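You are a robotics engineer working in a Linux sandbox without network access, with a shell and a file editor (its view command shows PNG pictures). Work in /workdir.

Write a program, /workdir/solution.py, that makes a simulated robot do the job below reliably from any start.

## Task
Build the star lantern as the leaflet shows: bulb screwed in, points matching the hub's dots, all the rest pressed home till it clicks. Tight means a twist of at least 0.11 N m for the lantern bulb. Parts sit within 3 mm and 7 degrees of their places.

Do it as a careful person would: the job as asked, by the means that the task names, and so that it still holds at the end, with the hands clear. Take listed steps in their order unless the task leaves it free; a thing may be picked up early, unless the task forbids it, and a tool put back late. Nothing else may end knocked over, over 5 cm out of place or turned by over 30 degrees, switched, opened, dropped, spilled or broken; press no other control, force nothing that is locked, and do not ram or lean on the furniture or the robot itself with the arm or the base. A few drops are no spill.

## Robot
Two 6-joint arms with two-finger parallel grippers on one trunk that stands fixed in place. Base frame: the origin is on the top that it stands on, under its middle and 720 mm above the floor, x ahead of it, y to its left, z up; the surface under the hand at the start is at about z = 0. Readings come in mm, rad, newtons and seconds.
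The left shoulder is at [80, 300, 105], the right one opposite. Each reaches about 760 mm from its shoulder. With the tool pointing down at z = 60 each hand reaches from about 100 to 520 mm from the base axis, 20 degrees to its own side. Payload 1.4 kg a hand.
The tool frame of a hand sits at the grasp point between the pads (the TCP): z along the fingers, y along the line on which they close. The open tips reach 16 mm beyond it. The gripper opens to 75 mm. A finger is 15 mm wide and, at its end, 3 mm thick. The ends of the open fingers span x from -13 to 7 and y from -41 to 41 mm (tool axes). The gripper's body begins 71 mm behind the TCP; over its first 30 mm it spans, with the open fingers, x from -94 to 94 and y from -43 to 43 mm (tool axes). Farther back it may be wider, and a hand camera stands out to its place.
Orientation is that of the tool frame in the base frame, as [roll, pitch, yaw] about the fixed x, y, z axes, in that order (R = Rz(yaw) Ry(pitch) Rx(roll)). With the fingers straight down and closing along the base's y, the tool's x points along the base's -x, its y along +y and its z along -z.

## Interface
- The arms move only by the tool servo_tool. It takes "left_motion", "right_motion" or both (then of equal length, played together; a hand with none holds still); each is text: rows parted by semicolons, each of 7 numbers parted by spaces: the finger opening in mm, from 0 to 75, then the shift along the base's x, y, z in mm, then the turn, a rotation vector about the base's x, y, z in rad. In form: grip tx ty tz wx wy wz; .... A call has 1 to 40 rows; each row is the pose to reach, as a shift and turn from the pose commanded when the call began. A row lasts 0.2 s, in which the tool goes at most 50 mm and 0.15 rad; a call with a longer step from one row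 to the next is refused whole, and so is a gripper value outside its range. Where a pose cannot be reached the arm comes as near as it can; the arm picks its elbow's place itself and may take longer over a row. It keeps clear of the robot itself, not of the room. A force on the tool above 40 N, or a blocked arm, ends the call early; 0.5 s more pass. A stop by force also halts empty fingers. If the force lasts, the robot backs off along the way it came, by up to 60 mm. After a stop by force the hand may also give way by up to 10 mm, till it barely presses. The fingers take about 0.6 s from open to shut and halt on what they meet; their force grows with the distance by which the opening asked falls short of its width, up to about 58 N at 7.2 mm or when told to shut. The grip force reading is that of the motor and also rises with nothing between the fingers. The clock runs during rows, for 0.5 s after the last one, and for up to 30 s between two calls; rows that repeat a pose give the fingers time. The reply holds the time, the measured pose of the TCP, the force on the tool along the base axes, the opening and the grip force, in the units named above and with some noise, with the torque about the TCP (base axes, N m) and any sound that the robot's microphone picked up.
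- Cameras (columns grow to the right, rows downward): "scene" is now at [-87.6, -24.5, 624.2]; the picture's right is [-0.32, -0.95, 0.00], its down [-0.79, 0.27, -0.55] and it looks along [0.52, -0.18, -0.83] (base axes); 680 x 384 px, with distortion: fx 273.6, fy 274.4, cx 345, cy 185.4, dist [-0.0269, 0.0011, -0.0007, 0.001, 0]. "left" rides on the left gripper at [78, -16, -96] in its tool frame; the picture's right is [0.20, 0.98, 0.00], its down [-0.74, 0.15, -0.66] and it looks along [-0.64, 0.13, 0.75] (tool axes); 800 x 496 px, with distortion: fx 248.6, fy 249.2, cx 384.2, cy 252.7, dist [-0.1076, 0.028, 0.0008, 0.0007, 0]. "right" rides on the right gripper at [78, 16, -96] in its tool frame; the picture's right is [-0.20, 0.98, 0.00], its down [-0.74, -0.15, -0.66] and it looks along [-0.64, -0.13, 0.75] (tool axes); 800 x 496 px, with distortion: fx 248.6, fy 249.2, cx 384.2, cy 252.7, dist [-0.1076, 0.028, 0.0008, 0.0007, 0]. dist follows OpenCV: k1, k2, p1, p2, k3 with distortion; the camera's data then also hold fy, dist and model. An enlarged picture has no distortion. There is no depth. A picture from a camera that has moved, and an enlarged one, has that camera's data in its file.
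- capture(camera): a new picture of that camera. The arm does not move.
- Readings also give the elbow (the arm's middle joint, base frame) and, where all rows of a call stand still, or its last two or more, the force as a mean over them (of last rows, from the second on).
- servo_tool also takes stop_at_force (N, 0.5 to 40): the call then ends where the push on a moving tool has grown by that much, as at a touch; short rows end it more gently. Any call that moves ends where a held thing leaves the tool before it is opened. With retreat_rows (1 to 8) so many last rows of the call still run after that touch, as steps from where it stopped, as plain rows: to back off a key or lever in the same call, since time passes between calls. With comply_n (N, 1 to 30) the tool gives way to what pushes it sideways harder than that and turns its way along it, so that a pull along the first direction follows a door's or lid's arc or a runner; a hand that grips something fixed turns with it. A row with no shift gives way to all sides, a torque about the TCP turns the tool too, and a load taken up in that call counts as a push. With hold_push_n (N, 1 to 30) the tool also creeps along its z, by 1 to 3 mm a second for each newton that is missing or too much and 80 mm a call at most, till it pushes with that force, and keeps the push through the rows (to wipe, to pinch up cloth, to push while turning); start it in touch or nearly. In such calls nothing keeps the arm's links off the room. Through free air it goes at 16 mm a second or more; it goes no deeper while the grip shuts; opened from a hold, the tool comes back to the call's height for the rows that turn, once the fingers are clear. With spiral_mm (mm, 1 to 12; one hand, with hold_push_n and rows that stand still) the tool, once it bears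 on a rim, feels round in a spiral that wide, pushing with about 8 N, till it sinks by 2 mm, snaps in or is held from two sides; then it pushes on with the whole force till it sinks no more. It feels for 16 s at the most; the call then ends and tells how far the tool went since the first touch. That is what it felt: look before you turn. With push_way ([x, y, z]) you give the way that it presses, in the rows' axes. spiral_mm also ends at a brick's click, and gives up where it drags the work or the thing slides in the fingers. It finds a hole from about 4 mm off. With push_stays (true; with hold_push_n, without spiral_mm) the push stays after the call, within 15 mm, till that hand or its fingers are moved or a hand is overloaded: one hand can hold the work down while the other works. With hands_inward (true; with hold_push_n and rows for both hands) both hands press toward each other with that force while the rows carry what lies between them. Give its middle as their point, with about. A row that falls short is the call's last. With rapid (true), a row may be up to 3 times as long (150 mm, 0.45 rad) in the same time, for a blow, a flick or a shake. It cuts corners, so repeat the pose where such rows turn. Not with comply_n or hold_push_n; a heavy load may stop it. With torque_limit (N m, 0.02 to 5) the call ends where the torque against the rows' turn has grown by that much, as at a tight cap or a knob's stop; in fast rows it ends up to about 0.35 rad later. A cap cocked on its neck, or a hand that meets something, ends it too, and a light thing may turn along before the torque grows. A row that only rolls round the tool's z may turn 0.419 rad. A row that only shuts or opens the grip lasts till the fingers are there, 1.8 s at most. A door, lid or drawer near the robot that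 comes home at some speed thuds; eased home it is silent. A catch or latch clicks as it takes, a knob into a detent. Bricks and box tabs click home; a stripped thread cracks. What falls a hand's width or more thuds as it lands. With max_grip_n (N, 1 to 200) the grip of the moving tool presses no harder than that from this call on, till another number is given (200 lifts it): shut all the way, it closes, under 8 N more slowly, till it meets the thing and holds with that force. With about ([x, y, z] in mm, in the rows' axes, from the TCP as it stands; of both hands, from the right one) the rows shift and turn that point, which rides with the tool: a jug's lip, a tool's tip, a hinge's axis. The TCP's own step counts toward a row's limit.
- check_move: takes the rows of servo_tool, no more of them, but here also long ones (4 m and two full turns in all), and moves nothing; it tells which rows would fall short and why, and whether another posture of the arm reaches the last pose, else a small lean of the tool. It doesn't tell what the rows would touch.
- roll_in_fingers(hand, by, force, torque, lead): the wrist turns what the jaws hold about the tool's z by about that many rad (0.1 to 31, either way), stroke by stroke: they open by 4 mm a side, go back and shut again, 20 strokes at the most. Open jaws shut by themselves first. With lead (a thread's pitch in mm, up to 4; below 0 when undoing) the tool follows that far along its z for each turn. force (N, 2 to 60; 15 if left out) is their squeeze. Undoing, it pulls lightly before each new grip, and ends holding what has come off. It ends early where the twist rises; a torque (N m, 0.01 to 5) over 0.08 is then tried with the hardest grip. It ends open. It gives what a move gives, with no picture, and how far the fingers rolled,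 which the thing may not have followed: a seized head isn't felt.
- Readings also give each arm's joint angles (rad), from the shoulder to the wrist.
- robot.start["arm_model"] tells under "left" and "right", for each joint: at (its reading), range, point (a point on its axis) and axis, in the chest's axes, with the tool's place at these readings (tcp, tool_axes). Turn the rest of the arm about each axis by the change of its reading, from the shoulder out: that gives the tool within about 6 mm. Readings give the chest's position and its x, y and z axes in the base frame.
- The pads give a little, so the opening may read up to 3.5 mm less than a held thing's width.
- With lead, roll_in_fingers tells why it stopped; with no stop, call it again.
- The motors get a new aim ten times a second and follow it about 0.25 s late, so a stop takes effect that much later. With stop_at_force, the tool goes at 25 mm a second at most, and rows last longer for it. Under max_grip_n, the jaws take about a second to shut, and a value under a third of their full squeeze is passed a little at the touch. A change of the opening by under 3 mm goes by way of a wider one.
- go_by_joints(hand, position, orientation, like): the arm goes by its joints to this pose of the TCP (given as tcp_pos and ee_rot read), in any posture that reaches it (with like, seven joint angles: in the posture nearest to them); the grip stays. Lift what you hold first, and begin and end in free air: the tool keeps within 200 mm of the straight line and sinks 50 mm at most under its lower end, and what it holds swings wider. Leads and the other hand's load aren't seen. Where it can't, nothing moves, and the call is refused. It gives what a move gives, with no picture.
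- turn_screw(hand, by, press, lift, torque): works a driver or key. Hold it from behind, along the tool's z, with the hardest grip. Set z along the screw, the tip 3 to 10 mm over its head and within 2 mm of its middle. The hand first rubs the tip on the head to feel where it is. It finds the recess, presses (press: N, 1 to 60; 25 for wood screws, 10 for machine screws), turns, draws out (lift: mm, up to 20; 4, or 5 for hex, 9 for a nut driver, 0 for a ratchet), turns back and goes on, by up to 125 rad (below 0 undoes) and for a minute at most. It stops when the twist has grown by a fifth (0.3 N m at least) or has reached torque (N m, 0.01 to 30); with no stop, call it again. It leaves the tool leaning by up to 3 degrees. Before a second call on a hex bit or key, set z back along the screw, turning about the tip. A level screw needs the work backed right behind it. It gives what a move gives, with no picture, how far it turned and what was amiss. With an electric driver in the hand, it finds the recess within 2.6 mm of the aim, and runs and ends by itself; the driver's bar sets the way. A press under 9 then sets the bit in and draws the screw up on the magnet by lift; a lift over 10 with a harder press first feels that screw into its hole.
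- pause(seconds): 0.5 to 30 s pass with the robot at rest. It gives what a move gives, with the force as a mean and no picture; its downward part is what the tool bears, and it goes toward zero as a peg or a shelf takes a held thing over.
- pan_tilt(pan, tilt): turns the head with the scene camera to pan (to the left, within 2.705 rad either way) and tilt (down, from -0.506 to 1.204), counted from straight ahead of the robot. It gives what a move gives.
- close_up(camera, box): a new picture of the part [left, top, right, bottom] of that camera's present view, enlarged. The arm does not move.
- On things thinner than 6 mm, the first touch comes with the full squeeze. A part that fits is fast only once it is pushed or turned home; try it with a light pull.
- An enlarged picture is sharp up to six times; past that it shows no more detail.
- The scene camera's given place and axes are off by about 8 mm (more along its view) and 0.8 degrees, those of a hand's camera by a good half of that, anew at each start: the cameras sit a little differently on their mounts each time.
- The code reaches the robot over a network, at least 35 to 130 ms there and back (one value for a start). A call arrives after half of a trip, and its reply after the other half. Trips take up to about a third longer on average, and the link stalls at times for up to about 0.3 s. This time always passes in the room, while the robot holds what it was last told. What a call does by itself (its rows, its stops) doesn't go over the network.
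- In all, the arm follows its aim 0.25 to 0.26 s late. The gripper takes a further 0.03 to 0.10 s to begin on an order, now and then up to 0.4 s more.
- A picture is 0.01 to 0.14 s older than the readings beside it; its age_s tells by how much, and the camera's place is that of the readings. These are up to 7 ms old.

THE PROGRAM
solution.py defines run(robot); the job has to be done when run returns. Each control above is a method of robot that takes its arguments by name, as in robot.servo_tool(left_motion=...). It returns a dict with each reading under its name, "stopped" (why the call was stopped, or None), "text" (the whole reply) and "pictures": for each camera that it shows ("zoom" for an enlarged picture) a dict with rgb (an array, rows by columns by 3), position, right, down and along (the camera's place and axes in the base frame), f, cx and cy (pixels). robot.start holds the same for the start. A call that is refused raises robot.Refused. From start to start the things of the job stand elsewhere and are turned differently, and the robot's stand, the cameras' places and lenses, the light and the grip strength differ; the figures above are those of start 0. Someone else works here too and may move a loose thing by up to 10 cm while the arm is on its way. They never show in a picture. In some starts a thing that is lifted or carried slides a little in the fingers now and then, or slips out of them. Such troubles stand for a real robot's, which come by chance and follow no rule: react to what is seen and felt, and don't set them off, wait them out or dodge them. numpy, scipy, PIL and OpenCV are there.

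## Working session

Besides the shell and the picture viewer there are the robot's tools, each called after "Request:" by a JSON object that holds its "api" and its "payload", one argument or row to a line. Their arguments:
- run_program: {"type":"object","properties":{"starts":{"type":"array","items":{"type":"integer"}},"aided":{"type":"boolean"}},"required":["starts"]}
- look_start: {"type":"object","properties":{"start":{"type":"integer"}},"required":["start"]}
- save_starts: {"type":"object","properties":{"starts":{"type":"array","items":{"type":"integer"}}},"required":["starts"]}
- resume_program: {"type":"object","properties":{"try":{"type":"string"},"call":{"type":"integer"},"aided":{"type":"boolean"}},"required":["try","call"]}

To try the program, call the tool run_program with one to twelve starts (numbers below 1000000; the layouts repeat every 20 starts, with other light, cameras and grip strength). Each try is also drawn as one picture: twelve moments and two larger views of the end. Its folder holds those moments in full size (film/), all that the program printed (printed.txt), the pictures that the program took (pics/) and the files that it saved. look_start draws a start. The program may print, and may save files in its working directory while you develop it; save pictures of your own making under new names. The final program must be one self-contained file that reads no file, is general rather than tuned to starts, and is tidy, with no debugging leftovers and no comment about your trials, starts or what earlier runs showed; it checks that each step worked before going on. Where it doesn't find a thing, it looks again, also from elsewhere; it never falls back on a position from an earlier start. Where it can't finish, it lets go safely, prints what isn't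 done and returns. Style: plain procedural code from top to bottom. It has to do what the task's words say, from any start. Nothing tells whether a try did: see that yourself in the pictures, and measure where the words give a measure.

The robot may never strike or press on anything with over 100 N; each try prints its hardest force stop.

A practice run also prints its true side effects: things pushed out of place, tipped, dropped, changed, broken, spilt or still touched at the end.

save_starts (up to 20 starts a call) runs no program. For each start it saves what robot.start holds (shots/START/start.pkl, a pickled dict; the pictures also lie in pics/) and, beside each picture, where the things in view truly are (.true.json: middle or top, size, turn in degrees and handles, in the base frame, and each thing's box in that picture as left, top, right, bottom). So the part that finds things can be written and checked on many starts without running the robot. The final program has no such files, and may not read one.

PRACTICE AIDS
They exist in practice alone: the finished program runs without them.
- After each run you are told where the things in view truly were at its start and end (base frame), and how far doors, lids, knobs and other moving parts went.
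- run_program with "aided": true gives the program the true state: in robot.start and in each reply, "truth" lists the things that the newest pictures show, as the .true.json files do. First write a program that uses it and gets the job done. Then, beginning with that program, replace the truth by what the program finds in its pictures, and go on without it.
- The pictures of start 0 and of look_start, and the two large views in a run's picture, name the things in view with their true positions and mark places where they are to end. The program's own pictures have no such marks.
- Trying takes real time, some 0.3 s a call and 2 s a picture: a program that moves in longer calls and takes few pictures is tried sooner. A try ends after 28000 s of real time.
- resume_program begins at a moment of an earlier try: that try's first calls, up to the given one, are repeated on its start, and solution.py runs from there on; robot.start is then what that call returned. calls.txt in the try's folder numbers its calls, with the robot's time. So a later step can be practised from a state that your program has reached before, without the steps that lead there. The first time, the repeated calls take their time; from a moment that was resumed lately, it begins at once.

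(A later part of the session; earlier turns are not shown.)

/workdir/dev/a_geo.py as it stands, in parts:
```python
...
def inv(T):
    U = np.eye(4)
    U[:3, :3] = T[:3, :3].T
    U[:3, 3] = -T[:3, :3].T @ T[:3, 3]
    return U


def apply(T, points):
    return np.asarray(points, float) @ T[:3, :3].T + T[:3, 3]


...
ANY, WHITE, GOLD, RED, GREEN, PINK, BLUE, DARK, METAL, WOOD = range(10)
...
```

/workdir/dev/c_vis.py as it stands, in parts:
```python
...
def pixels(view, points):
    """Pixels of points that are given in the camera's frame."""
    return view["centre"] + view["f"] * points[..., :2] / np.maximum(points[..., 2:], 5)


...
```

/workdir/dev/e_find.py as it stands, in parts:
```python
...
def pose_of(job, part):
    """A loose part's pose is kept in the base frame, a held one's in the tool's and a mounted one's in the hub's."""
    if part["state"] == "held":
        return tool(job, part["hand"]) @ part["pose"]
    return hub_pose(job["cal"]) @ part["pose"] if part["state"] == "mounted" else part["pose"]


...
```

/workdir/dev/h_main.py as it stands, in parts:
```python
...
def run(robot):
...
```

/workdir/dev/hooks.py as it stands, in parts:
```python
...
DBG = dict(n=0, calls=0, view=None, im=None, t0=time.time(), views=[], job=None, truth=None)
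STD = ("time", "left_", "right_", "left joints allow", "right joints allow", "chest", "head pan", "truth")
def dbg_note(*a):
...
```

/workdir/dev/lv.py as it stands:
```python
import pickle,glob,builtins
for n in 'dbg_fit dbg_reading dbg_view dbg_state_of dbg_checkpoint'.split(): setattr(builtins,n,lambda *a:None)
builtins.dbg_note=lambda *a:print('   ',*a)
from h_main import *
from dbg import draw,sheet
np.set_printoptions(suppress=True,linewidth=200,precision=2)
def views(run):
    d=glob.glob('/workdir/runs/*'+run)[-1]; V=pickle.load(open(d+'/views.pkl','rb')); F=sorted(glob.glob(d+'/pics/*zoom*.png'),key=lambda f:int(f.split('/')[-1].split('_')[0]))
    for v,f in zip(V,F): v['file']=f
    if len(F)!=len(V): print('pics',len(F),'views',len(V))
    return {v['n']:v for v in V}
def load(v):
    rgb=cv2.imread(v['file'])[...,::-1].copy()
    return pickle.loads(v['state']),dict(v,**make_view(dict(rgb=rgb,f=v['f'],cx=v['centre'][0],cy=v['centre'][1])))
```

View /workdir/pics/a.png

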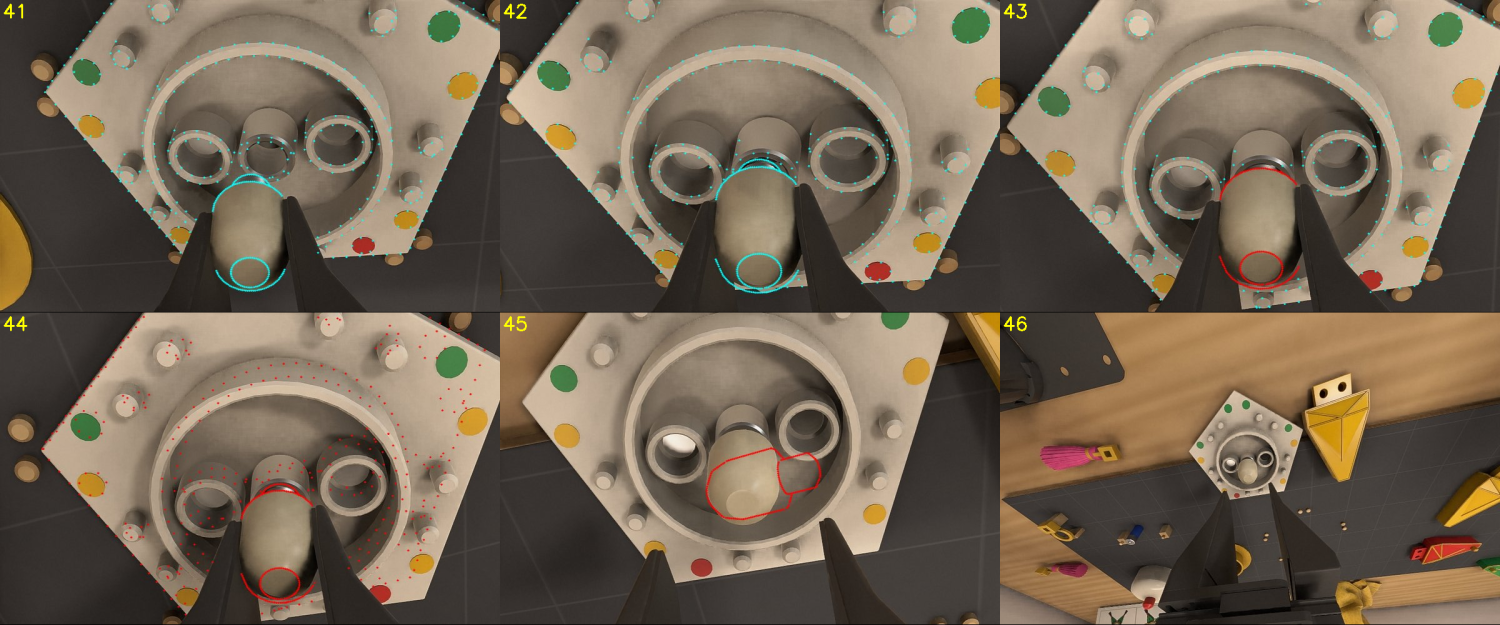

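```bash
cd /workdir/dev; cat > seg.sh <<'E'
#!/bin/bash
# seg.sh RUN_start STEPNO(1-13) [pattern to drop] [lines]
awk -v n=$2 '/CHECKPOINT/ && !/hover/{k++} k==n' /workdir/runs/$1/log.txt | grep -vE "${3:-guess|moved|held|star |carrier}" | cut -c1-${5:-150} | head -${4:-40}
E
chmod +x seg.sh; echo 11-bulb; ./seg.sh 016_start11 1 "guess|moved" 22 | tail -14; echo 11-tassel; ./seg.sh 016_start11 11 "" 14; echo 7-tassel; ./seg.sh 016_start7 11 "" 14; echo 8-batt; ./seg.sh 016_start8 2 "" 8; echo 0-force; grep -E "TEXT" ../runs/016_start0/log.txt | grep -v snap | cut -c1-260 | head -5
```

```text
11-bulb
[110 136s p60] star 0.71 [-5.6 -4.  -2.1] [-0.7  0.5  0.3]
[110 136s p60] CHECKPOINT hover bulb real 218
[112 138s p61] held bulb 0.17 [-0.  0.  0.] [-0.  0.  0.]
[112 138s p61] star 0.62 [3.1 3.1 1.8] [ 0.5 -0.6 -0.2]
[116 142s p62] held bulb 0.17 [ 0. -0.  0.] [0. 0. 0.]
[116 142s p62] star 0.55 [-0.5  0.4 -1.1] [0.1 0.1 0. ]
[116 142s p62]   >> bulb touch [-0.9 -0.5 -3. ] [ 6.9 -7.   0. ] [-0.71 -0.71  0.01] 10
[118 146s p63] held bulb 0.21 [-0. -0.  0.] [ 0. -0. -0.]
[118 146s p63] star 0.53 [-2.3 -2.  -1.1] [-0.5  0.5 -0. ]
[118 146s p63]   >> bulb felt in [ 0.1  0.9 -8.8] [ 0.1  0.3 -0. ]
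[122 150s p64] star 0.63 [-0.8 -1.5  1.2] [-0.1  0.1  0.1]
[122 150s p64] RESULT bulb 0.24 0.15 [-3.6  2.  -0.6] [ 4.2  0.4 -0. ]
[124 152s p65] star 0.64 [ 2.6 -0.   2. ] [ 0.4 -0.5 -0.2]
[127 157s p65] stroke 0 7.4 ([376.0, -88.0, 33.0], 87.0, 81)
11-tassel
[670 752s p318] CHECKPOINT tassel real 1445
[670 752s p318] PLAN tassel right (13.7, 180, -36) 0 15.0 True [287. -34.  25.] [0. 0. 1.]
[671 752s p318] TEXT stopped in row 14 (right hand): the arm was blocked; the commanded pose is now the measured one the right forearm leant on someth
[671 759s p318] no way right [-1.18724213  0.69081915  1.40977568  1.21608611  0.46959384 -0.49529196] False
[671 759s p318] PLAN tassel right (13.7, 90, -45) 0 19.3 False [ 125. -155.   11.] [0.1 0.  1. ]
[672 759s p318] TEXT stopped in row 5 (right hand): the arm was blocked; the commanded pose is now the measured one the right forearm leant on somethi
[672 764s p318] no way right [-0.96350089  0.77544933  1.08592815  1.47722653  1.37020649  0.98983873] False
[672 764s p318] PLAN tassel right (13.7, 180, -36) 0 20.0 True [287. -34.  25.] [0. 0. 1.]
[673 764s p318] TEXT stopped in row 4 (right hand): the arm was blocked; the commanded pose is now the measured one the right forearm leant on somethi
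[673 770s p318] no way right [-1.18724213  0.69081915  1.40977568  1.21608611  0.46959384 -0.49529196] False
[673 770s p318] PLAN tassel right (13.7, 180, -24) 24 20.2 True [287. -34.  25.] [0. 0. 1.]
[674 770s p318] TEXT None the right forearm leant on something, up to 20 N | stops so far: 3 [0.6, 0.1, -0.2] [-2.8, 4.5, -4.6]
[674 775s p318] PLAN tassel right (13.7, 270, 45) 0 20.6 False [ 381. -360.   20.] [0.1 0.  1. ]
[675 775s p318] TEXT None the right forearm leant on something, up to 10 N | stops so far: 3 [1.0, 0.0, 0.5] [0.6, -1.0, -0.6]
7-tassel
[977 1161s p471] CHECKPOINT tassel real 2298
[977 1161s p471] PLAN tassel right (13.7, 90, -45) 0 18.9 False [ 145. -155.   11.] [0.1 0.  1. ]
[979 1173s p472] seen from above tassel [-2.8  5.1  0.2] [-0.9 -5.5 -0.4] 1.2315118495026494 0
[983 1176s p473] approach 17 quality 0.74 off [-0.7  1.3  0.9]
[986 1178s p474] approach 0 quality 0.68 off [-0.9  1.2  1.6]
[990 1181s p475] approach 0 quality 0.70 off [-1.1  1.2  1.2]
[991 1182s p475] gripped tassel 13.4 30.1
[1002 1197s p478] PLAN tassel right (13.7, 0, 12) 24 22.0 True [299. -37.  25.] [0. 0. 1.]
[1007 1212s p481] seen from above tassel [ 279.3 -188.5    9. ] [  -1.3    2.  -161.1] inf 0
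[1007 1212s p481] NO PLAN tassel [(array([ 393., -340.,   18.]), array([ 0.12, -0.92,  0.38])), (array([ 381., -328.,   16.]), array([ 0.11, -0.9 ,  0
[1011 1218s p483] NO PLAN tassel [(array([ 389., -345.,   18.]), array([ 0.11, -0.86,  0.5 ])), (array([ 389., -343.,   18.]), array([ 0.09, -0.92,  0
[1015 1222s p485] NO PLAN tassel [(array([ 388., -345.,   17.]), array([ 0.1 , -0.9 ,  0.42])), (array([ 389., -344.,   18.]), array([ 0.11, -0.89,  0
[1015 1222s p485] STEP tassel False 61s
8-batt
[536 625s p327] CHECKPOINT battery real 1253
[536 625s p327] PLAN battery right (12, 0, 0) 0 0.0 True [ 282. -222.   14.] [0. 0. 1.]
[539 631s p328] seen from above battery [  2.6 -14.6   0.2] [-1.   0.2 -0. ] 0.07584252213165955 inf
[539 631s p328] PLAN battery right (12, 0, 0) 0 0.1 True [ 282. -222.   14.] [0. 0. 1.]
[541 636s p329] seen from above battery [ 0.  -2.5  0.9] [ 0.   0.3 -0. ] 0.06901875338310065 inf
[541 636s p329] PLAN battery right (12, 0, 0) 0 1.6 True [ 282. -222.   14.] [0. 0. 1.]
[543 638s p330] seen from above battery [0.5 1.4 0.1] [ 0.2 -0.1  0. ] 0.05542328060250671 inf
[543 638s p330] PLAN battery right (12, 0, -30) 0 4.0 True [ 282. -222.   14.] [0. 0. 1.]
0-force
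[1134 1538s p436] TEXT stopped in row 2 (right hand): the force on the tool passed its limit at 44 N (the readings are from after the stop); the commanded pose is now the measured one stops so far: 1, the hardest at 44 N | stopped in row 2 (right hand): the fo
[1135 1540s p436] TEXT None stops so far: 1, the hardest at 44 N [-0.1, -0.4, -1.0] [0.7, -0.3, -2.3]
[1136 1541s p436] TEXT None stops so far: 1, the hardest at 44 N [-0.1, 0.6, -0.5] [1.1, 0.6, -2.4]
[1138 1548s p437] TEXT None stops so far: 1, the hardest at 44 N [0.1, 0.4, 0.0] [1.0, 0.9, 2.8]
[1139 1549s p437] TEXT None stops so far: 1, the hardest at 44 N [-0.5, -0.3, -0.8] [-1.7, 0.8, -1.1]
```

```bash
cd /workdir/dev; python3 - <<'E'
import cv2,numpy as np,subprocess
def m(run,*ns):
    out=[]
    for n in ns:
        i=cv2.imread('/workdir/runs/%s/ov/%03d.jpg'%(run,n)); i=cv2.resize(i,(375,233),interpolation=cv2.INTER_AREA); cv2.putText(i,run[4:]+' %d'%n,(4,18),0,.55,(0,255,255),2); out.append(i)
    return np.hstack(out)
cv2.imwrite('/workdir/pics/a.png',np.vstack([m('016_start11',58,59,62,64),m('016_start7',476,478,479,480),m('016_start0',433,434,435,436)]))
E
grep "^\[671 " ../runs/016_start11/log.txt | head -1 | cut -c100-420;  awk -F'[][ ]' '($2>=991 && $2<=1007)' ../runs/016_start7/log.txt | cut -c1-150 | head -14; awk -F'[][ ]' '($2>=1118 && $2<=1134)' ../runs/016_start0/log.txt | grep -vE "moved|star|carrier"| cut -c1-150; grep "^\[1134 " ../runs/016_start0/log.txt | head -1 | cut -c260-520; grep -E "STOCK|PLAN" ../runs/016_start8/log.txt | awk '/batt|bulb/' | head -12 | cut -c1-130
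```

```text
 the measured one the right forearm leant on something, up to 22 N | stops so far: 1 | stopped in row 14 (right hand): the arm was blocked; the commanded pose is now the measured one [-0.5, -0.2, 0.1] [0.0, 8.6, -0.8]
[991 1182s p475] gripped tassel 13.4 30.1
[993 1184s p476] held tassel 0.67 [0.5 0.1 1.1] [-0.  -2.   0.3]
[996 1190s p477] held tassel 0.36 [ 0. -0. -0.] [-0.  0. -0.]
[997 1191s p477] moved, off by [-0.3  0.2 -0.1] [-0.2  0.7  0.3]
[1002 1197s p478]    guess tassel score 0.57 quality 0.43 sure 0.49 [ 163.6 -127.8   10. ] [0.11 0.05 0.99]
[1002 1197s p478]    guess tassel score 0.57 quality 0.42 sure 0.49 [ 163.5 -127.5    9.9] [0.11 0.05 0.99]
[1002 1197s p478]    guess tassel score 0.57 quality 0.43 sure 0.50 [ 163.5 -127.6   10. ] [0.12 0.05 0.99]
[1002 1197s p478]    guess tassel score 0.51 quality 0.21 sure 0.33 [ 160.3 -119.4   11.8] [ 0.01  0.94 -0.33]
[1002 1197s p478]    guess tassel score 0.49 quality 0.22 sure 0.33 [ 163.5 -125.9    9.3] [0.13 0.86 0.49]
[1002 1197s p478]    guess tassel score 0.60 quality 0.53 sure 0.56 [ 163.1 -126.7    9.5] [ 0.11 -0.89  0.44]
[1002 1197s p478]    guess tassel score 0.60 quality 0.54 sure 0.57 [ 163.1 -126.7    9.5] [ 0.11 -0.89  0.44]
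[1002 1197s p478]    guess tassel score 0.49 quality 0.17 sure 0.29 [ 161.7 -126.9   15.8] [ 0.03 -0.24 -0.97]
[1002 1197s p478]    guess tassel score 0.50 quality 0.18 sure 0.30 [ 161.2 -122.9   13.7] [-0.06  0.47 -0.88]
[1002 1197s p478] PLAN tassel right (13.7, 0, 12) 24 22.0 True [299. -37.  25.] [0. 0. 1.]
[1118 1522s p432] approach 20 quality 0.72 off [-2.1 -1.2 -0.6]
[1122 1524s p433] approach 0 quality 0.66 off [-4.5 -3.7  4.8]
[1124 1527s p433] PLAN tassel right (13.7, 270, -27) 0 18.3 True [ 278. -169.   25.] [0. 0. 1.]
[1126 1533s p434]    guess tassel score 0.79 quality 0.79 sure 0.79 [ 145.7 -129.9    8.1] [0.12 0.91 0.39]
[1126 1533s p434]    guess tassel score 0.75 quality 0.58 sure 0.66 [ 145.3 -130.7   10.8] [0.02 0.71 0.71]
[1126 1533s p434]    guess tassel score 0.79 quality 0.78 sure 0.78 [ 145.7 -130.     8.3] [0.1  0.92 0.39]
[1126 1533s p434]    guess tassel score 0.55 quality 0.50 sure 0.53 [ 145.  -129.1    8.4] [ 0.11 -0.85  0.51]
[1126 1533s p434]    guess tassel score 0.60 quality 0.25 sure 0.39 [ 147.9 -131.8    8.4] [ 0.18 -0.6   0.78]
[1126 1533s p434]    guess tassel score 0.77 quality 0.69 sure 0.73 [ 145.4 -130.6    9.8] [ 0.07  0.71 -0.7 ]
[1126 1533s p434] seen from above tassel [-1.1  1.2  0.8] [-0.8 -0.7 -0.2] 7.725856426474038 1.5
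[1129 1535s p435] approach 21 quality 0.71 off [ 0.8  0.3 -0.1]
[1133 1538s p436] approach 0 quality 0.66 off [-3.4 -0.6  5.1]
[1134 1538s p436] TEXT stopped in row 2 (right hand): the force on the tool passed its limit at 44 N (the readings are from after the stop); the comma
orce on the tool passed its limit at 44 N (the readings are from after the stop); the commanded pose is now the measured one [0.4, -0.8, -0.5] [0.1, -1.1, 3.9]
[112 130s p64] STOCK battery [ 261. -330.   24.] [ 0.01 -0.    1.  ]
[112 130s p64] STOCK bulb [ 286. -610.   17.] [0.   0.01 1.  ]
[112 130s p64] STOCK battery [ 266. -347.   24.] [ 0.02 -0.    1.  ]
[112 130s p64] PLAN bulb right (18, 0, 0) 0 0.0 True [ 283. -204.   20.] [0. 0. 1.]
[121 141s p67] PLAN bulb right (18, 0, 0) 0 0.1 True [ 283. -204.   20.] [0. 0. 1.]
[130 149s p70] PLAN bulb right (18, 0, 0) 0 0.2 True [ 283. -204.   20.] [0. 0. 1.]
[217 411s p80] PLAN bulb right (18, 0, 0) 0 0.0 True [ 283. -204.   20.] [0. 0. 1.]
[372 516s p200] NO PLAN bulb [(array([ 483., -270.,    9.]), array([-0.91, -0.41, -0.11]))]
[536 625s p327] PLAN battery right (12, 0, 0) 0 0.0 True [ 282. -222.   14.] [0. 0. 1.]
[539 631s p328] PLAN battery right (12, 0, 0) 0 0.1 True [ 282. -222.   14.] [0. 0. 1.]
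[541 636s p329] PLAN battery right (12, 0, 0) 0 1.6 True [ 282. -222.   14.] [0. 0. 1.]
[543 638s p330] PLAN battery right (12, 0, -30) 0 4.0 True [ 282. -222.   14.] [0. 0. 1.]
```

View /workdir/pics/a.png

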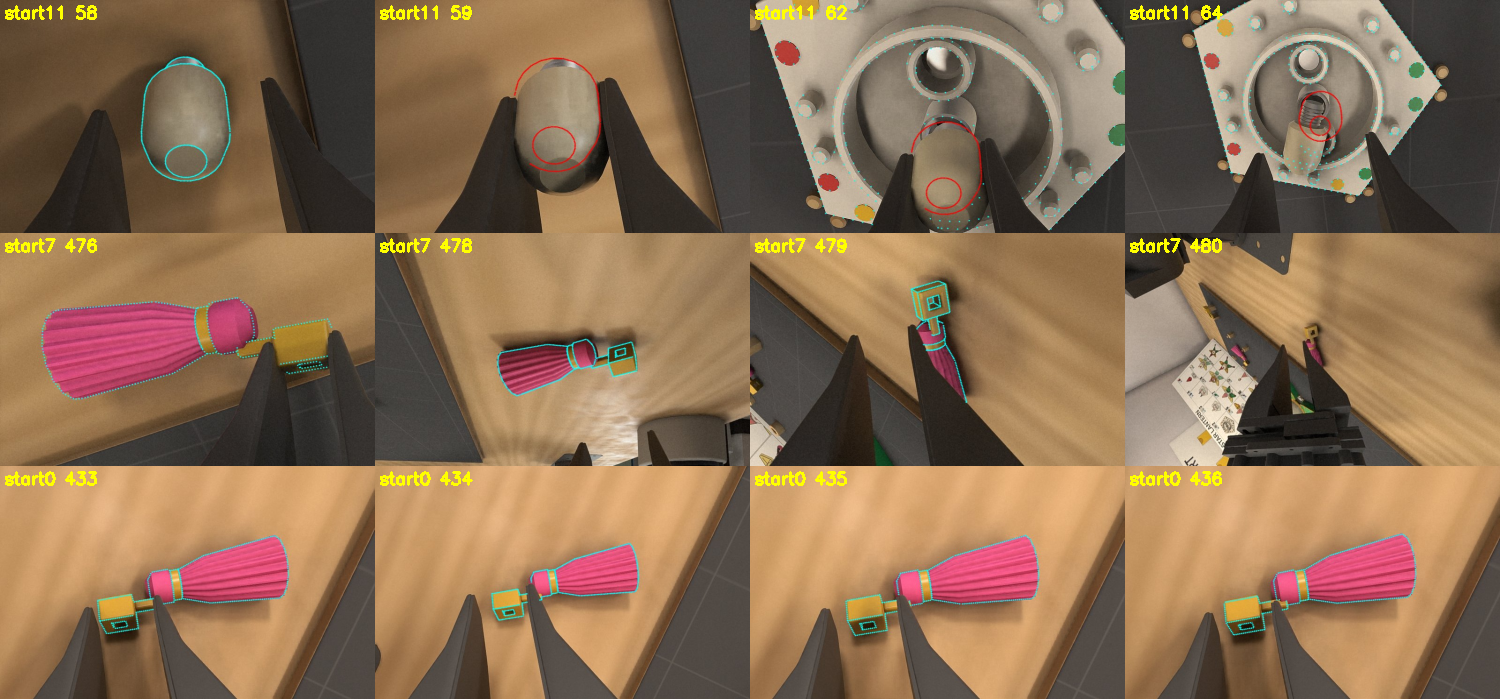

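```bash
cd /workdir/dev; f() { ./seg.sh $1 $2 "guess|moved|star |carrier|approach|seen from|CHECK|held.*\[ ?-?0\. +-?0\. +-?0\. ?\]" $3 110 | sed 's/^\[[0-9]* [0-9]*s /[/; s/  */ /g'; }; echo 0-loop; f 016_start0 13 12; echo 0-tassel; f 016_start0 11 13; echo 0-red; f 016_start0 4 22 | grep -v "no way"; echo 7-batt; f 016_start7 2 11; echo 11-green; f 016_start11 8 19
```

```text
0-loop
[p471] PLAN loop right (13.7, 0, -15) 0 2.0 True [ 486. -102. 25.] [0. 0. 1.]
[p471] TEXT None stops so far: 1, the hardest at 44 N [1.4, 0.8, 0.2] [0.3, 0.3, 2.3]
[p472] TEXT None stops so far: 1, the hardest at 44 N [1.4, 1.0, 1.1] [1.3, 0.8, 2.9]
[p473] TEXT None stops so far: 1, the hardest at 44 N [1.3, 0.6, 1.0] [0.8, 0.5, 2.3]
[p473] TEXT None stops so far: 1, the hardest at 44 N [1.8, 0.5, 0.6] [2.6, -1.8, 0.3]
[p473] TEXT None stops so far: 1, the hardest at 44 N [1.8, 0.3, 1.4] [-2.3, 1.7, -0.4]
[p474] TEXT None stops so far: 1, the hardest at 44 N [2.0, 1.2, 0.8] [-2.9, 1.4, -0.9]
[p474] TEXT None stops so far: 1, the hardest at 44 N [1.4, 0.3, 0.4] [0.2, -0.2, -1.0]
[p475] TEXT None stops so far: 1, the hardest at 44 N [1.3, 0.1, 0.7] [1.2, -2.4, -1.0]
[p475] gripped loop 13.2 27.3
[p475] TEXT None stops so far: 1, the hardest at 44 N [1.4, 0.9, 0.4] [-0.3, -0.2, -2.9]
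[p476] held loop 0.56 [-2. -0.5 -0.4] [-0.4 0.2 0.2]
0-tassel
[p354] PLAN tassel right (13.7, 180, 0) 0 0.7 True [279. -34. 25.] [0. 0. 1.]
[p357] gripped tassel 13.2 26.9
[p358] held tassel 0.82 [-0.5 -0.4 -0.1] [-0.6 -0.8 0.1]
[p361] >> tassel touch [-3.2 -0.1 -0.7] [-1.7 11.5 -0. ] [-0.99 -0.15 -0. ] 12
[p362] >> tassel felt in [-0.5 0.7 -6.1] [-0.8 1.9 -2.1]
[p362] >> tassel press 3 clicks 0 [-0.9 0.5 -5.5] [-0.1 -0. -0.3]
[p362] >> tassel press 7 clicks 0 [-0.6 1. -6.7] [-0.2 0. -0. ]
[p362] >> tassel press 12 clicks 0 [-0.7 1.6 -7.1] [-0.3 -0. 0. ]
[p362] >> tassel press 18 clicks 0 [-0.6 2.6 -8.7] [-0.9 0.6 0.2]
[p362] >> tassel press 26 clicks 0 [ 0.3 4.8 -10.5] [-1.2 0.7 0.2]
[p362] pull [2.2 2.7 7.7]
[p364] >> tassel touch [-2.2 0.4 -0.4] [12.1 1.6 -0.3] [-0.15 0.99 0.01] 12
[p365] >> tassel felt in [ 0. 0.1 -5. ] [ 0.5 -0.5 0.3]
0-red
[p226] PLAN red point left (54, 180, 24) 0 14.8 False [179. -0. -0.] [0. 0. 1.]
[p230] PLAN red point left (54, 0, -33) 6 16.6 False [265. 94. 9.] [0. 0. 1.]
[p230] PLAN red point left (54, 180, 24) 0 19.7 False [179. -0. -0.] [0. 0. 1.]
[p230] PLAN red point left (54, 0, -33) 6 21.6 False [265. 94. 9.] [0. 0. 1.]
[p235] gripped red point 53.9 28.4
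[p236] held red point 0.51 [-2.5 0.2 1.7] [ 4.8 0.4 -3.3]
[p237] held red point 0.53 [-1.8 0.4 2.7] [ 0.3 -0.2 0.1]
[p238] PLAN red point right (54, 0, 0) 0 0.7 True [ 422. -102. 9.] [0. 0. 1.]
[p241] gripped red point 53.2 28.0
[p242] held red point 0.68 [-1.7 -0.3 -1. ] [-0.1 0.1 0.7]
[p245] >> red point touch [4.1 1.1 0.3] [ 0.3 -7.2 0.1] [ 1. -0. 0.] 7
[p246] >> red point felt in [11.7 1.4 -6.7] [ 0.3 -3. 0.2]
[p248] >> red point touch [4.4 2.2 0.2] [ 0.2 -7.3 0. ] [ 1. -0. 0.] 7
[p249] >> red point felt in [ 6.1 3.7 -0.4] [ 0.2 -2. 0.2]
[p251] >> red point touch [ 3.8 -0.7 0.1] [ 0. -7.1 -0. ] [ 1. -0. 0.] 7
[p252] >> red point felt in [ 6.7 -1.9 -0.3] [ 0.4 -2.1 -0.1]
[p254] >> red point touch [4.9 0.5 1.6] [ 0.1 -7.5 0.1] [ 1. -0. 0.] 7
[p255] >> red point felt in [ 7.1 2.1 -0.4] [ 0.2 -2. 0.3]
[p257] >> red point touch [4.8 4.5 2.3] [ 0. -7.4 0. ] [ 1. -0. 0.] 7
[p258] >> red point felt in [11.7 5.1 -5.7] [ 0.4 -2.6 0.1]
[p260] >> red point touch [ 3.7 -2.2 0.1] [-0. -7.3 -0.1] [ 1. -0. 0.] 7
[p261] >> red point felt in [ 6.4 -0.9 -0.4] [ 0.6 -2.2 0.3]
7-batt
[p314] PLAN battery right (12, 0, 0) 0 0.0 True [ 390. -124. 14.] [0. 0. 1.]
[p317] gripped battery 10.8 25.9
[p318] held battery 0.78 [-0.9 -0.5 -1.1] [0.2 0. 0. ]
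[p321] >> battery touch [-6. -0.9 3.6] [-13. -0.2 -0. ] [ 0.02 1. -0. ] 12
[p322] >> battery felt in [-0.8 -1.6 -0.2] [-0.4 -1.1 0. ]
[p324] >> battery touch [-0.7 -0.4 -1.8] [ 8.3 -8.4 0. ] [-0.72 -0.7 -0. ] 12
[p325] >> battery felt in [-0.3 -0.2 -0.1] [ 0.3 -0.1 0. ]
[p327] >> battery touch [-4.9 1. 3.5] [-9.3 -9. 0. ] [-0.7 0.72 -0. ] 12
[p328] >> battery felt in [-1.9 -0.6 -0.1] [-0.9 -0.5 0. ]
[p330] >> battery touch [-0.7 0.2 -2.6] [11.8 -0.1 0. ] [-0.02 -1. 0. ] 12
[p331] >> battery felt in [-0.9 -0.4 -1.1] [0.2 0. 0. ]
11-green
[p273] PLAN green point right (54, 180, -24) 0 6.3 True [ 338. -132. 9.] [0. 0. 1.]
[p276] gripped green point 53.3 26.1
[p277] held green point 0.60 [ 0.3 -0.6 -1.6] [0.2 0. 0.2]
[p280] >> green point touch [ 3.3 -0.1 -1.2] [-4. 5.9 -0. ] [-0.82 -0.57 -0.02] 7
[p281] >> green point felt in [ 2.5 -0.6 -1.5] [-0.1 0.4 -0.1]
[p283] >> green point touch [ 3.9 2. -1. ] [-4. 5.8 0. ] [-0.82 -0.57 -0.02] 7
[p284] >> green point felt in [ 1.9 1.7 -1.5] [-0.3 0.3 0.1]
[p286] >> green point touch [ 3.6 -1.2 -1.1] [-4.4 5.9 0.2] [-0.82 -0.57 -0.02] 7
[p287] >> green point felt in [ 2.3 -2.3 -1.6] [-0.3 0.1 0.1]
[p289] >> green point touch [ 4.2 0.2 -1. ] [-4.1 5.6 0.3] [-0.82 -0.57 -0.02] 7
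[p290] >> green point felt in [ 2.1 0.7 -1.5] [-0.4 0.3 0. ]
[p291] held green point 0.71 [ 0.8 0.3 -1.2] [-0.3 -3.9 -0.1]
[p292] >> green point touch [2.7 5. 0.1] [-4.1 5.7 -0.3] [-0.82 -0.57 -0.02] 7
[p293] >> green point felt in [ 1.3 3.9 -0.6] [-0.6 0. -0.1]
[p295] >> green point touch [ 3.9 -3.5 0. ] [-4. 5.7 0.2] [-0.82 -0.57 -0.02] 7
[p296] >> green point felt in [ 3.6 -3.1 -0.7] [-0.1 0.4 -0.3]
[p298] >> green point touch [ 3.7 0.2 -0.1] [-3.9 5.4 0.1] [-0.82 -0.57 -0.02] 7
[p299] >> green point felt in [ 0.9 0.6 -5.7] [-0.2 -0. 0.3]
[p299] >> green point press 4 clicks 0 [ 1.3 -1. -6.1] [-0.1 0. 0.4]
```

```bash
cd /workdir/dev; sed -i 's/STD = ("time", /STD = ("time", "stops so far", /' hooks.py; f() { ./seg.sh $1 $2 "guess|moved|star |carrier|approach|seen from|CHECK|TEXT None stops so far: 1, the hardest at 44 N \[|held.*\[ ?-?0\. +-?0\. +-?0\. ?\]" $3 130 | sed 's/^\[[0-9]* [0-9]*s /[/; s/  */ /g'; }; f 016_start0 13 16 | tail -13; grep -c snap ../runs/016_start0/log.txt; grep snap ../runs/016_start0/log.txt | cut -c1-70; f 016_start0 11 200 | grep -vE "press (3|7|12|18)|touch" | tail -12; cat > m.py <<'E'
import sys,cv2,numpy as np,glob
# m.py RUN_start:n,n,n ...   4 per row
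out=[]
for a in sys.argv[1:]:
    run,ns=a.split(':')
    for n in ns.split(','):
        for k in (range(int(n.split('-')[0]),int(n.split('-')[1])+1) if '-' in n else [int(n)]):
            i=cv2.imread('/workdir/runs/%s/ov/%03d.jpg'%(run,k)); i=cv2.resize(i,(375,233),interpolation=cv2.INTER_AREA); cv2.putText(i,run[9:]+':%d'%k,(4,18),0,.55,(0,255,255),2); out.append(i)
c=min(4,len(out))
while len(out)%c: out.append(out[0]*0)
cv2.imwrite('/workdir/pics/a.png',np.vstack([np.hstack(out[i:i+c]) for i in range(0,len(out),c)]))
E
python3 m.py 016_start0:361-364,478-481,244-246,249
```

```text
[p479] >> loop touch [-1. 2. 5.2] [ 8.9 8.5 -0.3] [-0.71 0.7 0.01] 12
[p480] >> loop felt in [-4.2 0.3 8.8] [ 1.2 -0.6 -0.4]
[p482] >> loop touch [0.1 5.5 8.4] [ 8.7 7.9 -0.2] [-0.71 0.7 0.01] 12
[p483] >> loop felt in [-8. -0.6 9.6] [ 1.2 0.6 -0.6]
[p485] >> loop touch [ 2.9 1.1 14.8] [8.6 7.9 1.1] [-0.71 0.7 0.01] 12
[p487] PLAN loop right (13.7, 0, -15) 0 7.1 True [ 486. -102. 25.] [0. 0. 1.]
[p490] gripped loop 16.4 26.5
[p490] PLAN loop right (13.7, 0, -15) 0 12.1 True [ 486. -102. 25.] [0. 0. 1.]
[p493] TEXT stopped in row 1 (right hand): the force on the tool passed its limit at 40 N (the readings are from after 
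[p493] gripped loop 14.4 0.0
[p493] TEXT None stops so far: 2, the hardest at 44 N [0.2, -0.2, -0.1] [-0.2, 0.5, -3.5]
[p494] held loop 0.58 [-2.3 -0.5 -0.9] [ 0.4 -0.1 0.4]
[p494] TEXT None stops so far: 2, the hardest at 44 N [0.1, -0.5, -0.3] [-4.0, -2.1, -1.3]
5
[387 557s p208] TEXT None heard: snap [0.6, 1.0, 0.3] [1.7, -0.8, 21.5
[426 600s p225] TEXT None heard: snap [0.3, 0.1, -0.3] [-4.1, -1.0, 9.
[798 1094s p344] TEXT None heard: snap [0.9, 0.3, 0.3] [-0.2, 0.2, 3.8
[825 1125s p353] TEXT None heard: snap [-0.3, 1.1, 0.6] [-0.3, -0.2, 4
[1057 1440s p415] TEXT None heard: snap [0.0, 1.7, 0.3] [-0.9, 1.7, 4.
[p395] >> tassel felt in [ 4.7 3.8 -2.5] [ 0.9 0.7 -0.9]
[p398] >> tassel felt in [ 3. -2.7 -2.2] [ 2.5 -0.3 0.5]
[p401] >> tassel felt in [-1.6 11.2 -6.6] [-0.8 0.1 1.3]
[p404] >> tassel felt in [ 2.2 -5. -1.7] [ 2. 0.6 -0. ]
[p407] >> tassel felt in [ 4.1 -0.2 -2.7] [ 0.3 0.4 -2.2]
[p408] PLAN tassel right (13.7, 0, 36) 0 7.2 True [279. -34. 25.] [0. 0. 1.]
[p411] gripped tassel 13.2 26.1
[p412] held tassel 0.62 [ 0.3 -0.4 -0.8] [-0.4 1.5 -0.3]
[p415] TEXT None heard: snap [0.0, 1.7, 0.3] [-0.9, 1.7, 4.6]
[p416] >> tassel felt in [-0.5 0. -4.2] [ 0.3 0.2 -0.3]
[p417] RESULT tassel 0.75 0.75 [ 0.3 -0.6 2.6] [-0.8 0.3 -1.3]
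[p417] STEP tassel True 318s
```

View /workdir/pics/a.png

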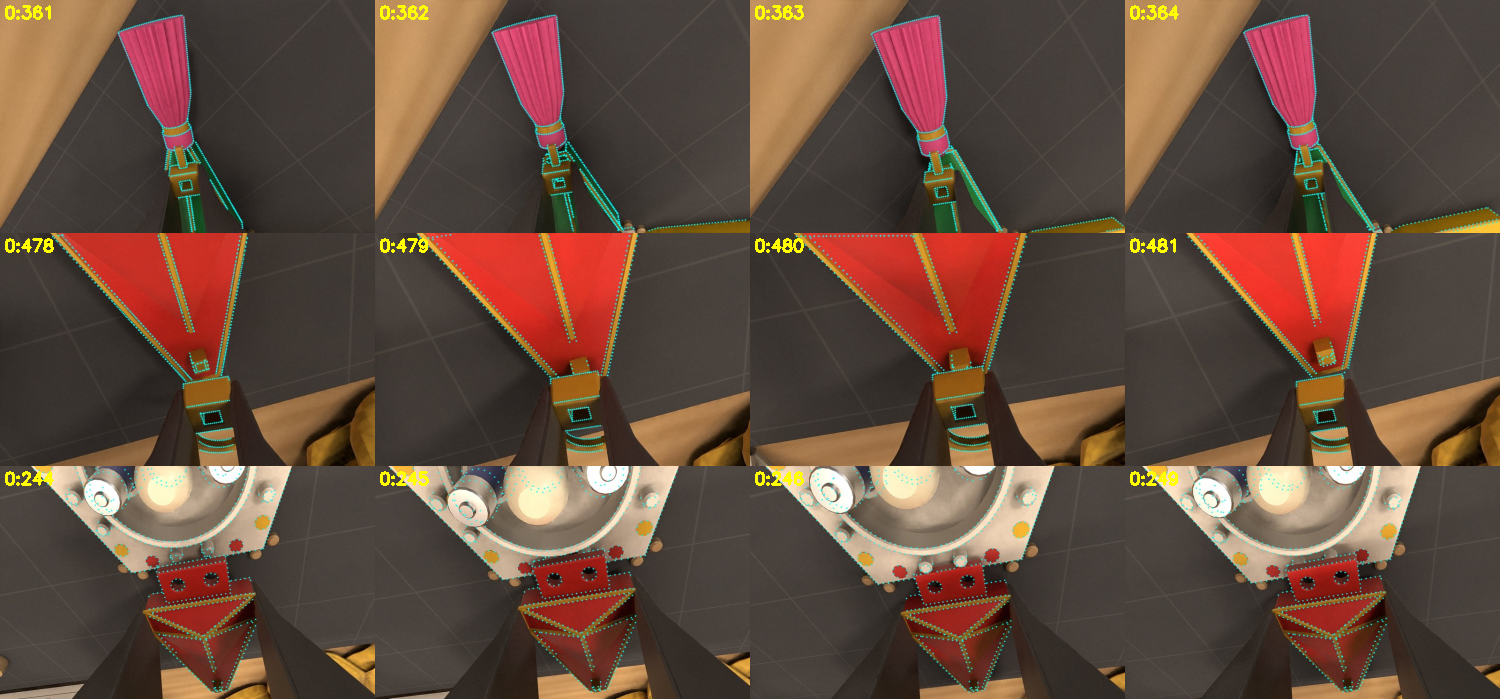

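```bash
cd /workdir; grep -l "spiral" dev/*.py dev/old1/* runs/*/calls.txt 2>/dev/null | head; grep -h "spiral" runs/*/calls.txt | cut -c1-200 | head -3; cd dev; for k in bulb battery point ring dome tassel loop; do echo "-- $k"; cat ../runs/015_start1/log.txt ../runs/016_start{0,7,8,11}/log.txt | grep -E ">> [a-z ]*$k (touch|felt)" | sed 's/.*>> //; s/[a-z ]*touch/T/; s/[a-z ]*felt in/F/; s/\] \[.*//; s/\[//; s/  */ /g' | tr '\n' ';' | sed 's/;F/ >/g' | cut -c1-900; echo; done
```

```text
dev/old1/g_skills.py
-- bulb
T -2.2 0.8 0.6 > 6.1 -0.2 1. ;T -1.8 0. -2.8 > 1. -0.7 -3.7;T -1.9 -0.4 -0.6 > 0.3 -0.4 -4.5;T -2.7 -0.2 -3.9 > -1.2 -0.6 -5.4;T -0.9 -0.5 -3.  > 0.1 0.9 -8.8;

-- battery
T -2.2 -1.5 -0.1 > 0.2 -0.3 -2.9;T -0.1 0.1 -1.5 > 0.1 0. -3.8;T -4.4 -0.1 2.1 > -0.2 0. -1.5;T -2.8 0.1 0.3 > -0.3 -0.3 -2.5;T -2.1 -1.3 -1.1 > 2.1 -0.3 -3.7;T -6. -0.9 3.6 > -0.8 -1.6 -0.2;T -0.7 -0.4 -1.8 > -0.3 -0.2 -0.1;T -4.9 1. 3.5 > -1.9 -0.6 -0.1;T -0.7 0.2 -2.6 > -0.9 -0.4 -1.1;T -1.8 2.2 0.6 > -4.3 5.9 -0.1;T -2.2 -4.4 0.4 > -5.1 -0.8 -0.1;T -3.2 1.1 8.1 > -0.7 0.7 3.7;T -0.4 -0.2 -1.2 > -0.6 0.2 -0.7;T -3.1 -0.5 6.7 > -2.6 0.2 2.4;T -1.1 -0.2 -0.8 > -4.6 0.1 0.4;T -2.6 1.3 1.4 > -3.6 -0.4 1.9;T -1.5 -4.2 2.6 > -4.7 -1.4 0.6;T -1.5 -0.2 0.6 > -0.4 -0.1 -3.1;T -2.6 0.8 -0.4 > 0.5 -0.1 -3.8;T 0.1 -0. -0.5 > -0. 0. -2.3;T -4.5 -2.8 0.8 > -0. -0.4 -2.1;

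-- point
T 3.5 -0.3 0.5 > 0.5 0.4 -5.1;T 3.8 -0.1 -0.  > 1. 0.6 -8. ;T 4.9 0.1 -0.2 > 3.5 0.8 -0.7;T 3.6 0.1 -0.7 > 5.4 0.1 -1.4;T 4.7 -1.5 -0.5 > -0.1 -1.7 -4.4;T 3.1 1.2 -1.1 > 5.6 0.7 -1.4;T 3.4 1. -0.1 > 0.1 0.6 -5.9;T 4.3 -0.4 0.4 > 0.3 -1. -5.9;T 4.1 1.1 0.3 > 11.7 1.4 -6.7;T 4.4 2.2 0.2 > 6.1 3.7 -0.4;T 3.8 -0.7 0.1 > 6.7 -1.9 -0.3;T 4.9 0.5 1.6 > 7.1 2.1 -0.4;T 4.8 4.5 2.3 > 11.7 5.1 -5.7;T 3.7 -2.2 0.1 > 6.4 -0.9 -0.4;T 3.9 0.7 0.2 > 11.3 0.8 -1.1;T 4.6 -0. 0.1 > 0.8 0.1 -5.5;T 6. -1.8 -1.4 > 2.4 -0.4 -5.9;T 4.3 -0.2 -0.9 > 2.2 -1.2 -5.6;T 4.9 2.2 -0.1 > 2.1 2. -0.7;T 3.5 1.5 -0.1 > 1.4 1.7 -0.8;T 6.9 -1.2 0.1 > 0.3 -0.3 -6.7;T 4. 1. -0.7 > 0.2 0.4 -7.2;T 3. 0.8 -0.7 > 1.4 0.2 -5.7;T 3.5 0.8 0.8 > 0.4 0.2 -6.6;T 2.2 -0.1 -2.1 > 4.9 -0.2 -2. ;T 3.7 -0.4 -1.9 > 3.9 0.7 -2.2;T 3.4 -3.5 -1.7 > 0.6 -1.7 -1.9;T 3.9 1.3 -1.8 > -0.8 1.5 -5. ;T 6.1 -1.1 -0.9 > 1. -0. -5.5;T 4.6 -1.2 -0.8 > 1.3 -0

-- ring
T -2.7 0.2 -0.6 > 0.7 0.2 -6.7;T -3. 0.7 0.  > 0.1 0.1 -5.7;T -2.5 -0.5 -0.5 > 0.9 0. -7.2;T -2.3 2.2 -0.2 > 2. 1.7 -1.4;T -3.8 1.7 0.3 > -1.1 -0.2 -6.6;T -2.3 0.3 -0.5 > 0.2 -0.3 -5.8;

-- dome
T -2.6 1. -0.  > 0.5 1.6 -9.5;T -2.8 -0.5 -1.3 > 1.4 -0.7 -5.9;T -2.3 0.2 -0.5 > -1.2 -0.2 -8.1;T -1.6 1.5 0.6 > 1.1 1.8 -6.6;T -3.3 -0.3 -1.3 > 1.4 -0.3 -8.2;

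-- tassel
T -2.6 -1.7 -1.9 > -0.4 -3.5 -3.1;T -2.4 1.8 1.3 > -2.9 0.8 0.2;T -1.4 0.3 0.9 > 0.2 -0. -3.9;T -3.2 -0.1 -0.7 > -0.5 0.7 -6.1;T -2.2 0.4 -0.4 > 0. 0.1 -5. ;T -2.5 -1.5 -0.3 > -0.6 0.6 -6.3;T -2.6 -0.8 0.4 > 0.3 0.1 -3.4;T -1.7 3. 0.7 > -0.5 0.5 -5.8;T -1.7 -4.1 -0.3 > -2.1 -2.7 0.1;T -3.2 0.5 -0.5 > -0.7 0.7 -6.5;T 3.1 -5.7 -2.7 > 5. -0.6 -4.8;T -2.3 1.5 0.4 > 2.9 0.9 -1.5;T -4.2 0.3 1.  > 4.7 3.8 -2.5;T -2.2 -2.2 0.4 > 3. -2.7 -2.2;T -0.3 2.5 0.6 > -1.6 11.2 -6.6;T -1. -4.1 0.1 > 2.2 -5. -1.7;T -1.4 -0.4 0.9 > 4.1 -0.2 -2.7;T -2.5 -0.5 1.4 > -0.5 0. -4.2;T -2.2 0.4 0.3 > 1.3 0.2 -4.7;T -4.8 -0.2 1.6 > 0.5 -0.2 -4.8;T -1.3 -1.5 0.1 > 0.5 -0.1 -4.6;T -5.2 0.3 1.3 > 0.5 0. -4.8;T -0.4 3.8 0.8 > -1. 3.1 0.7;T -2.7 -5. 2.  > -2.7 -2.9 2.2;T -2.2 -1.1 0.3 > 0.6 0.2 -4.7;T -2.2 -0.4 -0.4 > 1.5 -0.3 -5.4;T -2.6 -0.1 0.9 > -0. 0.1 -4.5;

-- loop
T -1. 2. 5.2 > -4.2 0.3 8.8;T 0.1 5.5 8.4 > -8. -0.6 9.6;T 2.9 1.1 14.8;T 2.2 4.8 8.  > -8. 1.6 11.5;T 1.9 3.7 3.9 > -9.9 4.6 -1.3;T 14. 5.5 18.5 > -17. 6.1 21.3;T 1.9 1.7 9.6 > -6.1 3. 8. ;T -6.3 -0.7 10.4 > -3.4 -0.3 10.7;T -2.8 0.4 11.9 > -4.4 0.9 10.1;T -2.6 0.3 12.4 > -5.6 0.7 11.5;T -12.8 7.6 -1.2 > -15.7 0.3 -0.1;T -1.9 -1.4 -0.3 > -3.3 0.5 0.4;T -6.4 1.4 11.3 > -7.9 -3.5 14.2;T -2.9 2.1 -3.  > -2.9 4. -1.6;T 2.2 -2.4 -2.3 > 0.3 0. -0.2;T -8.2 2.8 5.7 > -6.4 8.3 7.8;T -5.7 0.6 1.1 > -5. -3.6 1.7;T -0.9 1.6 7.7 > 2.5 3.2 3.2;T -1.8 -2.1 7.5 > -1.3 2.2 9.4;T -7.1 -4. 3.5 > -4.3 0.3 5.6;T 4.3 2.1 8.3 > -7.4 1.8 10.8;T 0.5 3.1 21.7 > -1.8 2.7 21.8;T 4.6 -8. 15.8 > -9.6 2.6 16.4;T -1.5 3.7 4.9 > 2.2 1.7 6. ;T -0.9 5. 1.4 > 4.8 1.4 3.6;T 1.6 4.2 -8.  > 4.6 1.6 -5.6;T -2.2 -1.3 7.4 > -2.4 -0.8 9.9;T 0.1 -1.5 7.7 > -3.7 2.4 1.9;T -7.2 -7.5 4.3 > -16.8 1.1 8.2;T -1.4 -1.2 9.3 > -2.4 0.2 9.
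```

```bash
cd /workdir/dev; cat > t1.py <<'E'
from lv import *
import glob
ims=[]
for run,n in (('016_start11',59),('016_start11',61),('016_start4',39),('016_start4',42)):
    V=views(run); job,v=load(V[n])
    im=v['rgb'][...,::-1]; ims.append(np.vstack([cv2.resize(im,(375,233)),cv2.resize(cv2.cvtColor((v['maps'][WHITE]*255).astype(np.uint8),cv2.COLOR_GRAY2BGR),(375,233))]))
    hsv=cv2.cvtColor(v['rgb'].astype(np.float32),cv2.COLOR_RGB2HSV); part=[p for p in job['parts'] if p['state']=='held'][0]
    u=pixels(v,apply(inv(v['pose'])@pose_of(job,part),[0,0,24])).astype(int); print(hsv[u[1]-20:u[1]+20,u[0]-20:u[0]+20].mean((0,1)),hsv[20:60,100:140].mean((0,1)))
cv2.imwrite('/workdir/pics/a.png',np.hstack(ims))
for f in sorted(glob.glob('/workdir/runs/01[56]_start*/state_*.pkl')):
    s=pickle.load(open(f,'rb'))
    for p in s['parts']:
        if p['state']=='held' and p['kind'] in ('tassel',):
            t=apply(inv(p['pose']),[[-4.2,0,16],[5,0,16]]); print(f[14:],t.round(1).tolist())
E
python3 t1.py; grep -h "held bulb" ../runs/016_start*/log.txt | awk '{print $6}' | tr '\n' ' ' | cut -c1-500
```

```text
[ 39.34   0.23 165.03] [ 31.12   0.49 147.94]
[ 37.71   0.31 172.01] [ 39.23   0.57 232.54]
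[ 36.93   0.26 206.83] [22.96  0.13 71.18]
[ 37.28   0.27 172.75] [ 30.83   0.23 161.23]
015_start1/state_1241.pkl [[0.9, 7.2, 8.8], [0.8, -1.2, 5.1]]
015_start1/state_1300.pkl [[-5.7, -0.1, 2.4], [3.3, 0.0, 0.6]]
016_start0/state_1050.pkl [[2.9, 0.4, 3.4], [-4.6, 0.4, 8.8]]
016_start0/state_841.pkl [[-4.9, -0.4, 1.2], [4.3, -0.4, 1.4]]
016_start0/state_968.pkl [[7.8, 0.0, 7.3], [-0.5, -0.1, 3.2]]
016_start11/state_756.pkl [[-0.2, -0.2, 9.5], [-0.0, -7.6, 4.1]]
016_start11/state_842.pkl [[-4.9, -0.5, 1.4], [4.3, -0.5, 1.0]]
016_start11/state_874.pkl [[0.6, -6.0, 7.7], [0.6, 3.2, 7.9]]
016_start11/state_895.pkl [[-5.8, -0.5, 2.6], [3.4, -0.6, 2.6]]
016_start8/state_1042.pkl [[6.4, 0.6, 5.3], [-2.0, 0.6, 1.6]]
016_start8/state_1160.pkl [[6.4, 0.7, 6.8], [-2.0, 0.7, 3.1]]
0.58 0.40 0.34 0.34 0.41 0.35 0.33 0.29 0.27 0.24 0.17 0.17 0.21 0.49 0.38 0.37 0.43 0.30 0.48 0.55 0.53 0.54 0.40 0.43 0.44 0.46 0.48 0.44 0.49 0.36 0.33 0.33 0.28 0.53 0.40 0.39 0.41 0.35 0.43 0.39 0.43 0.43 0.33 0.34 0.61 0.41 0.42 0.42 0.34 0.64 0.58 0.54 0.59 0.58 0.40 0.52 0.42 0.53 0.46 0.43 0.44 0.45 0.37 0.30 0.41 0.42 0.50 0.47 0.33 
```

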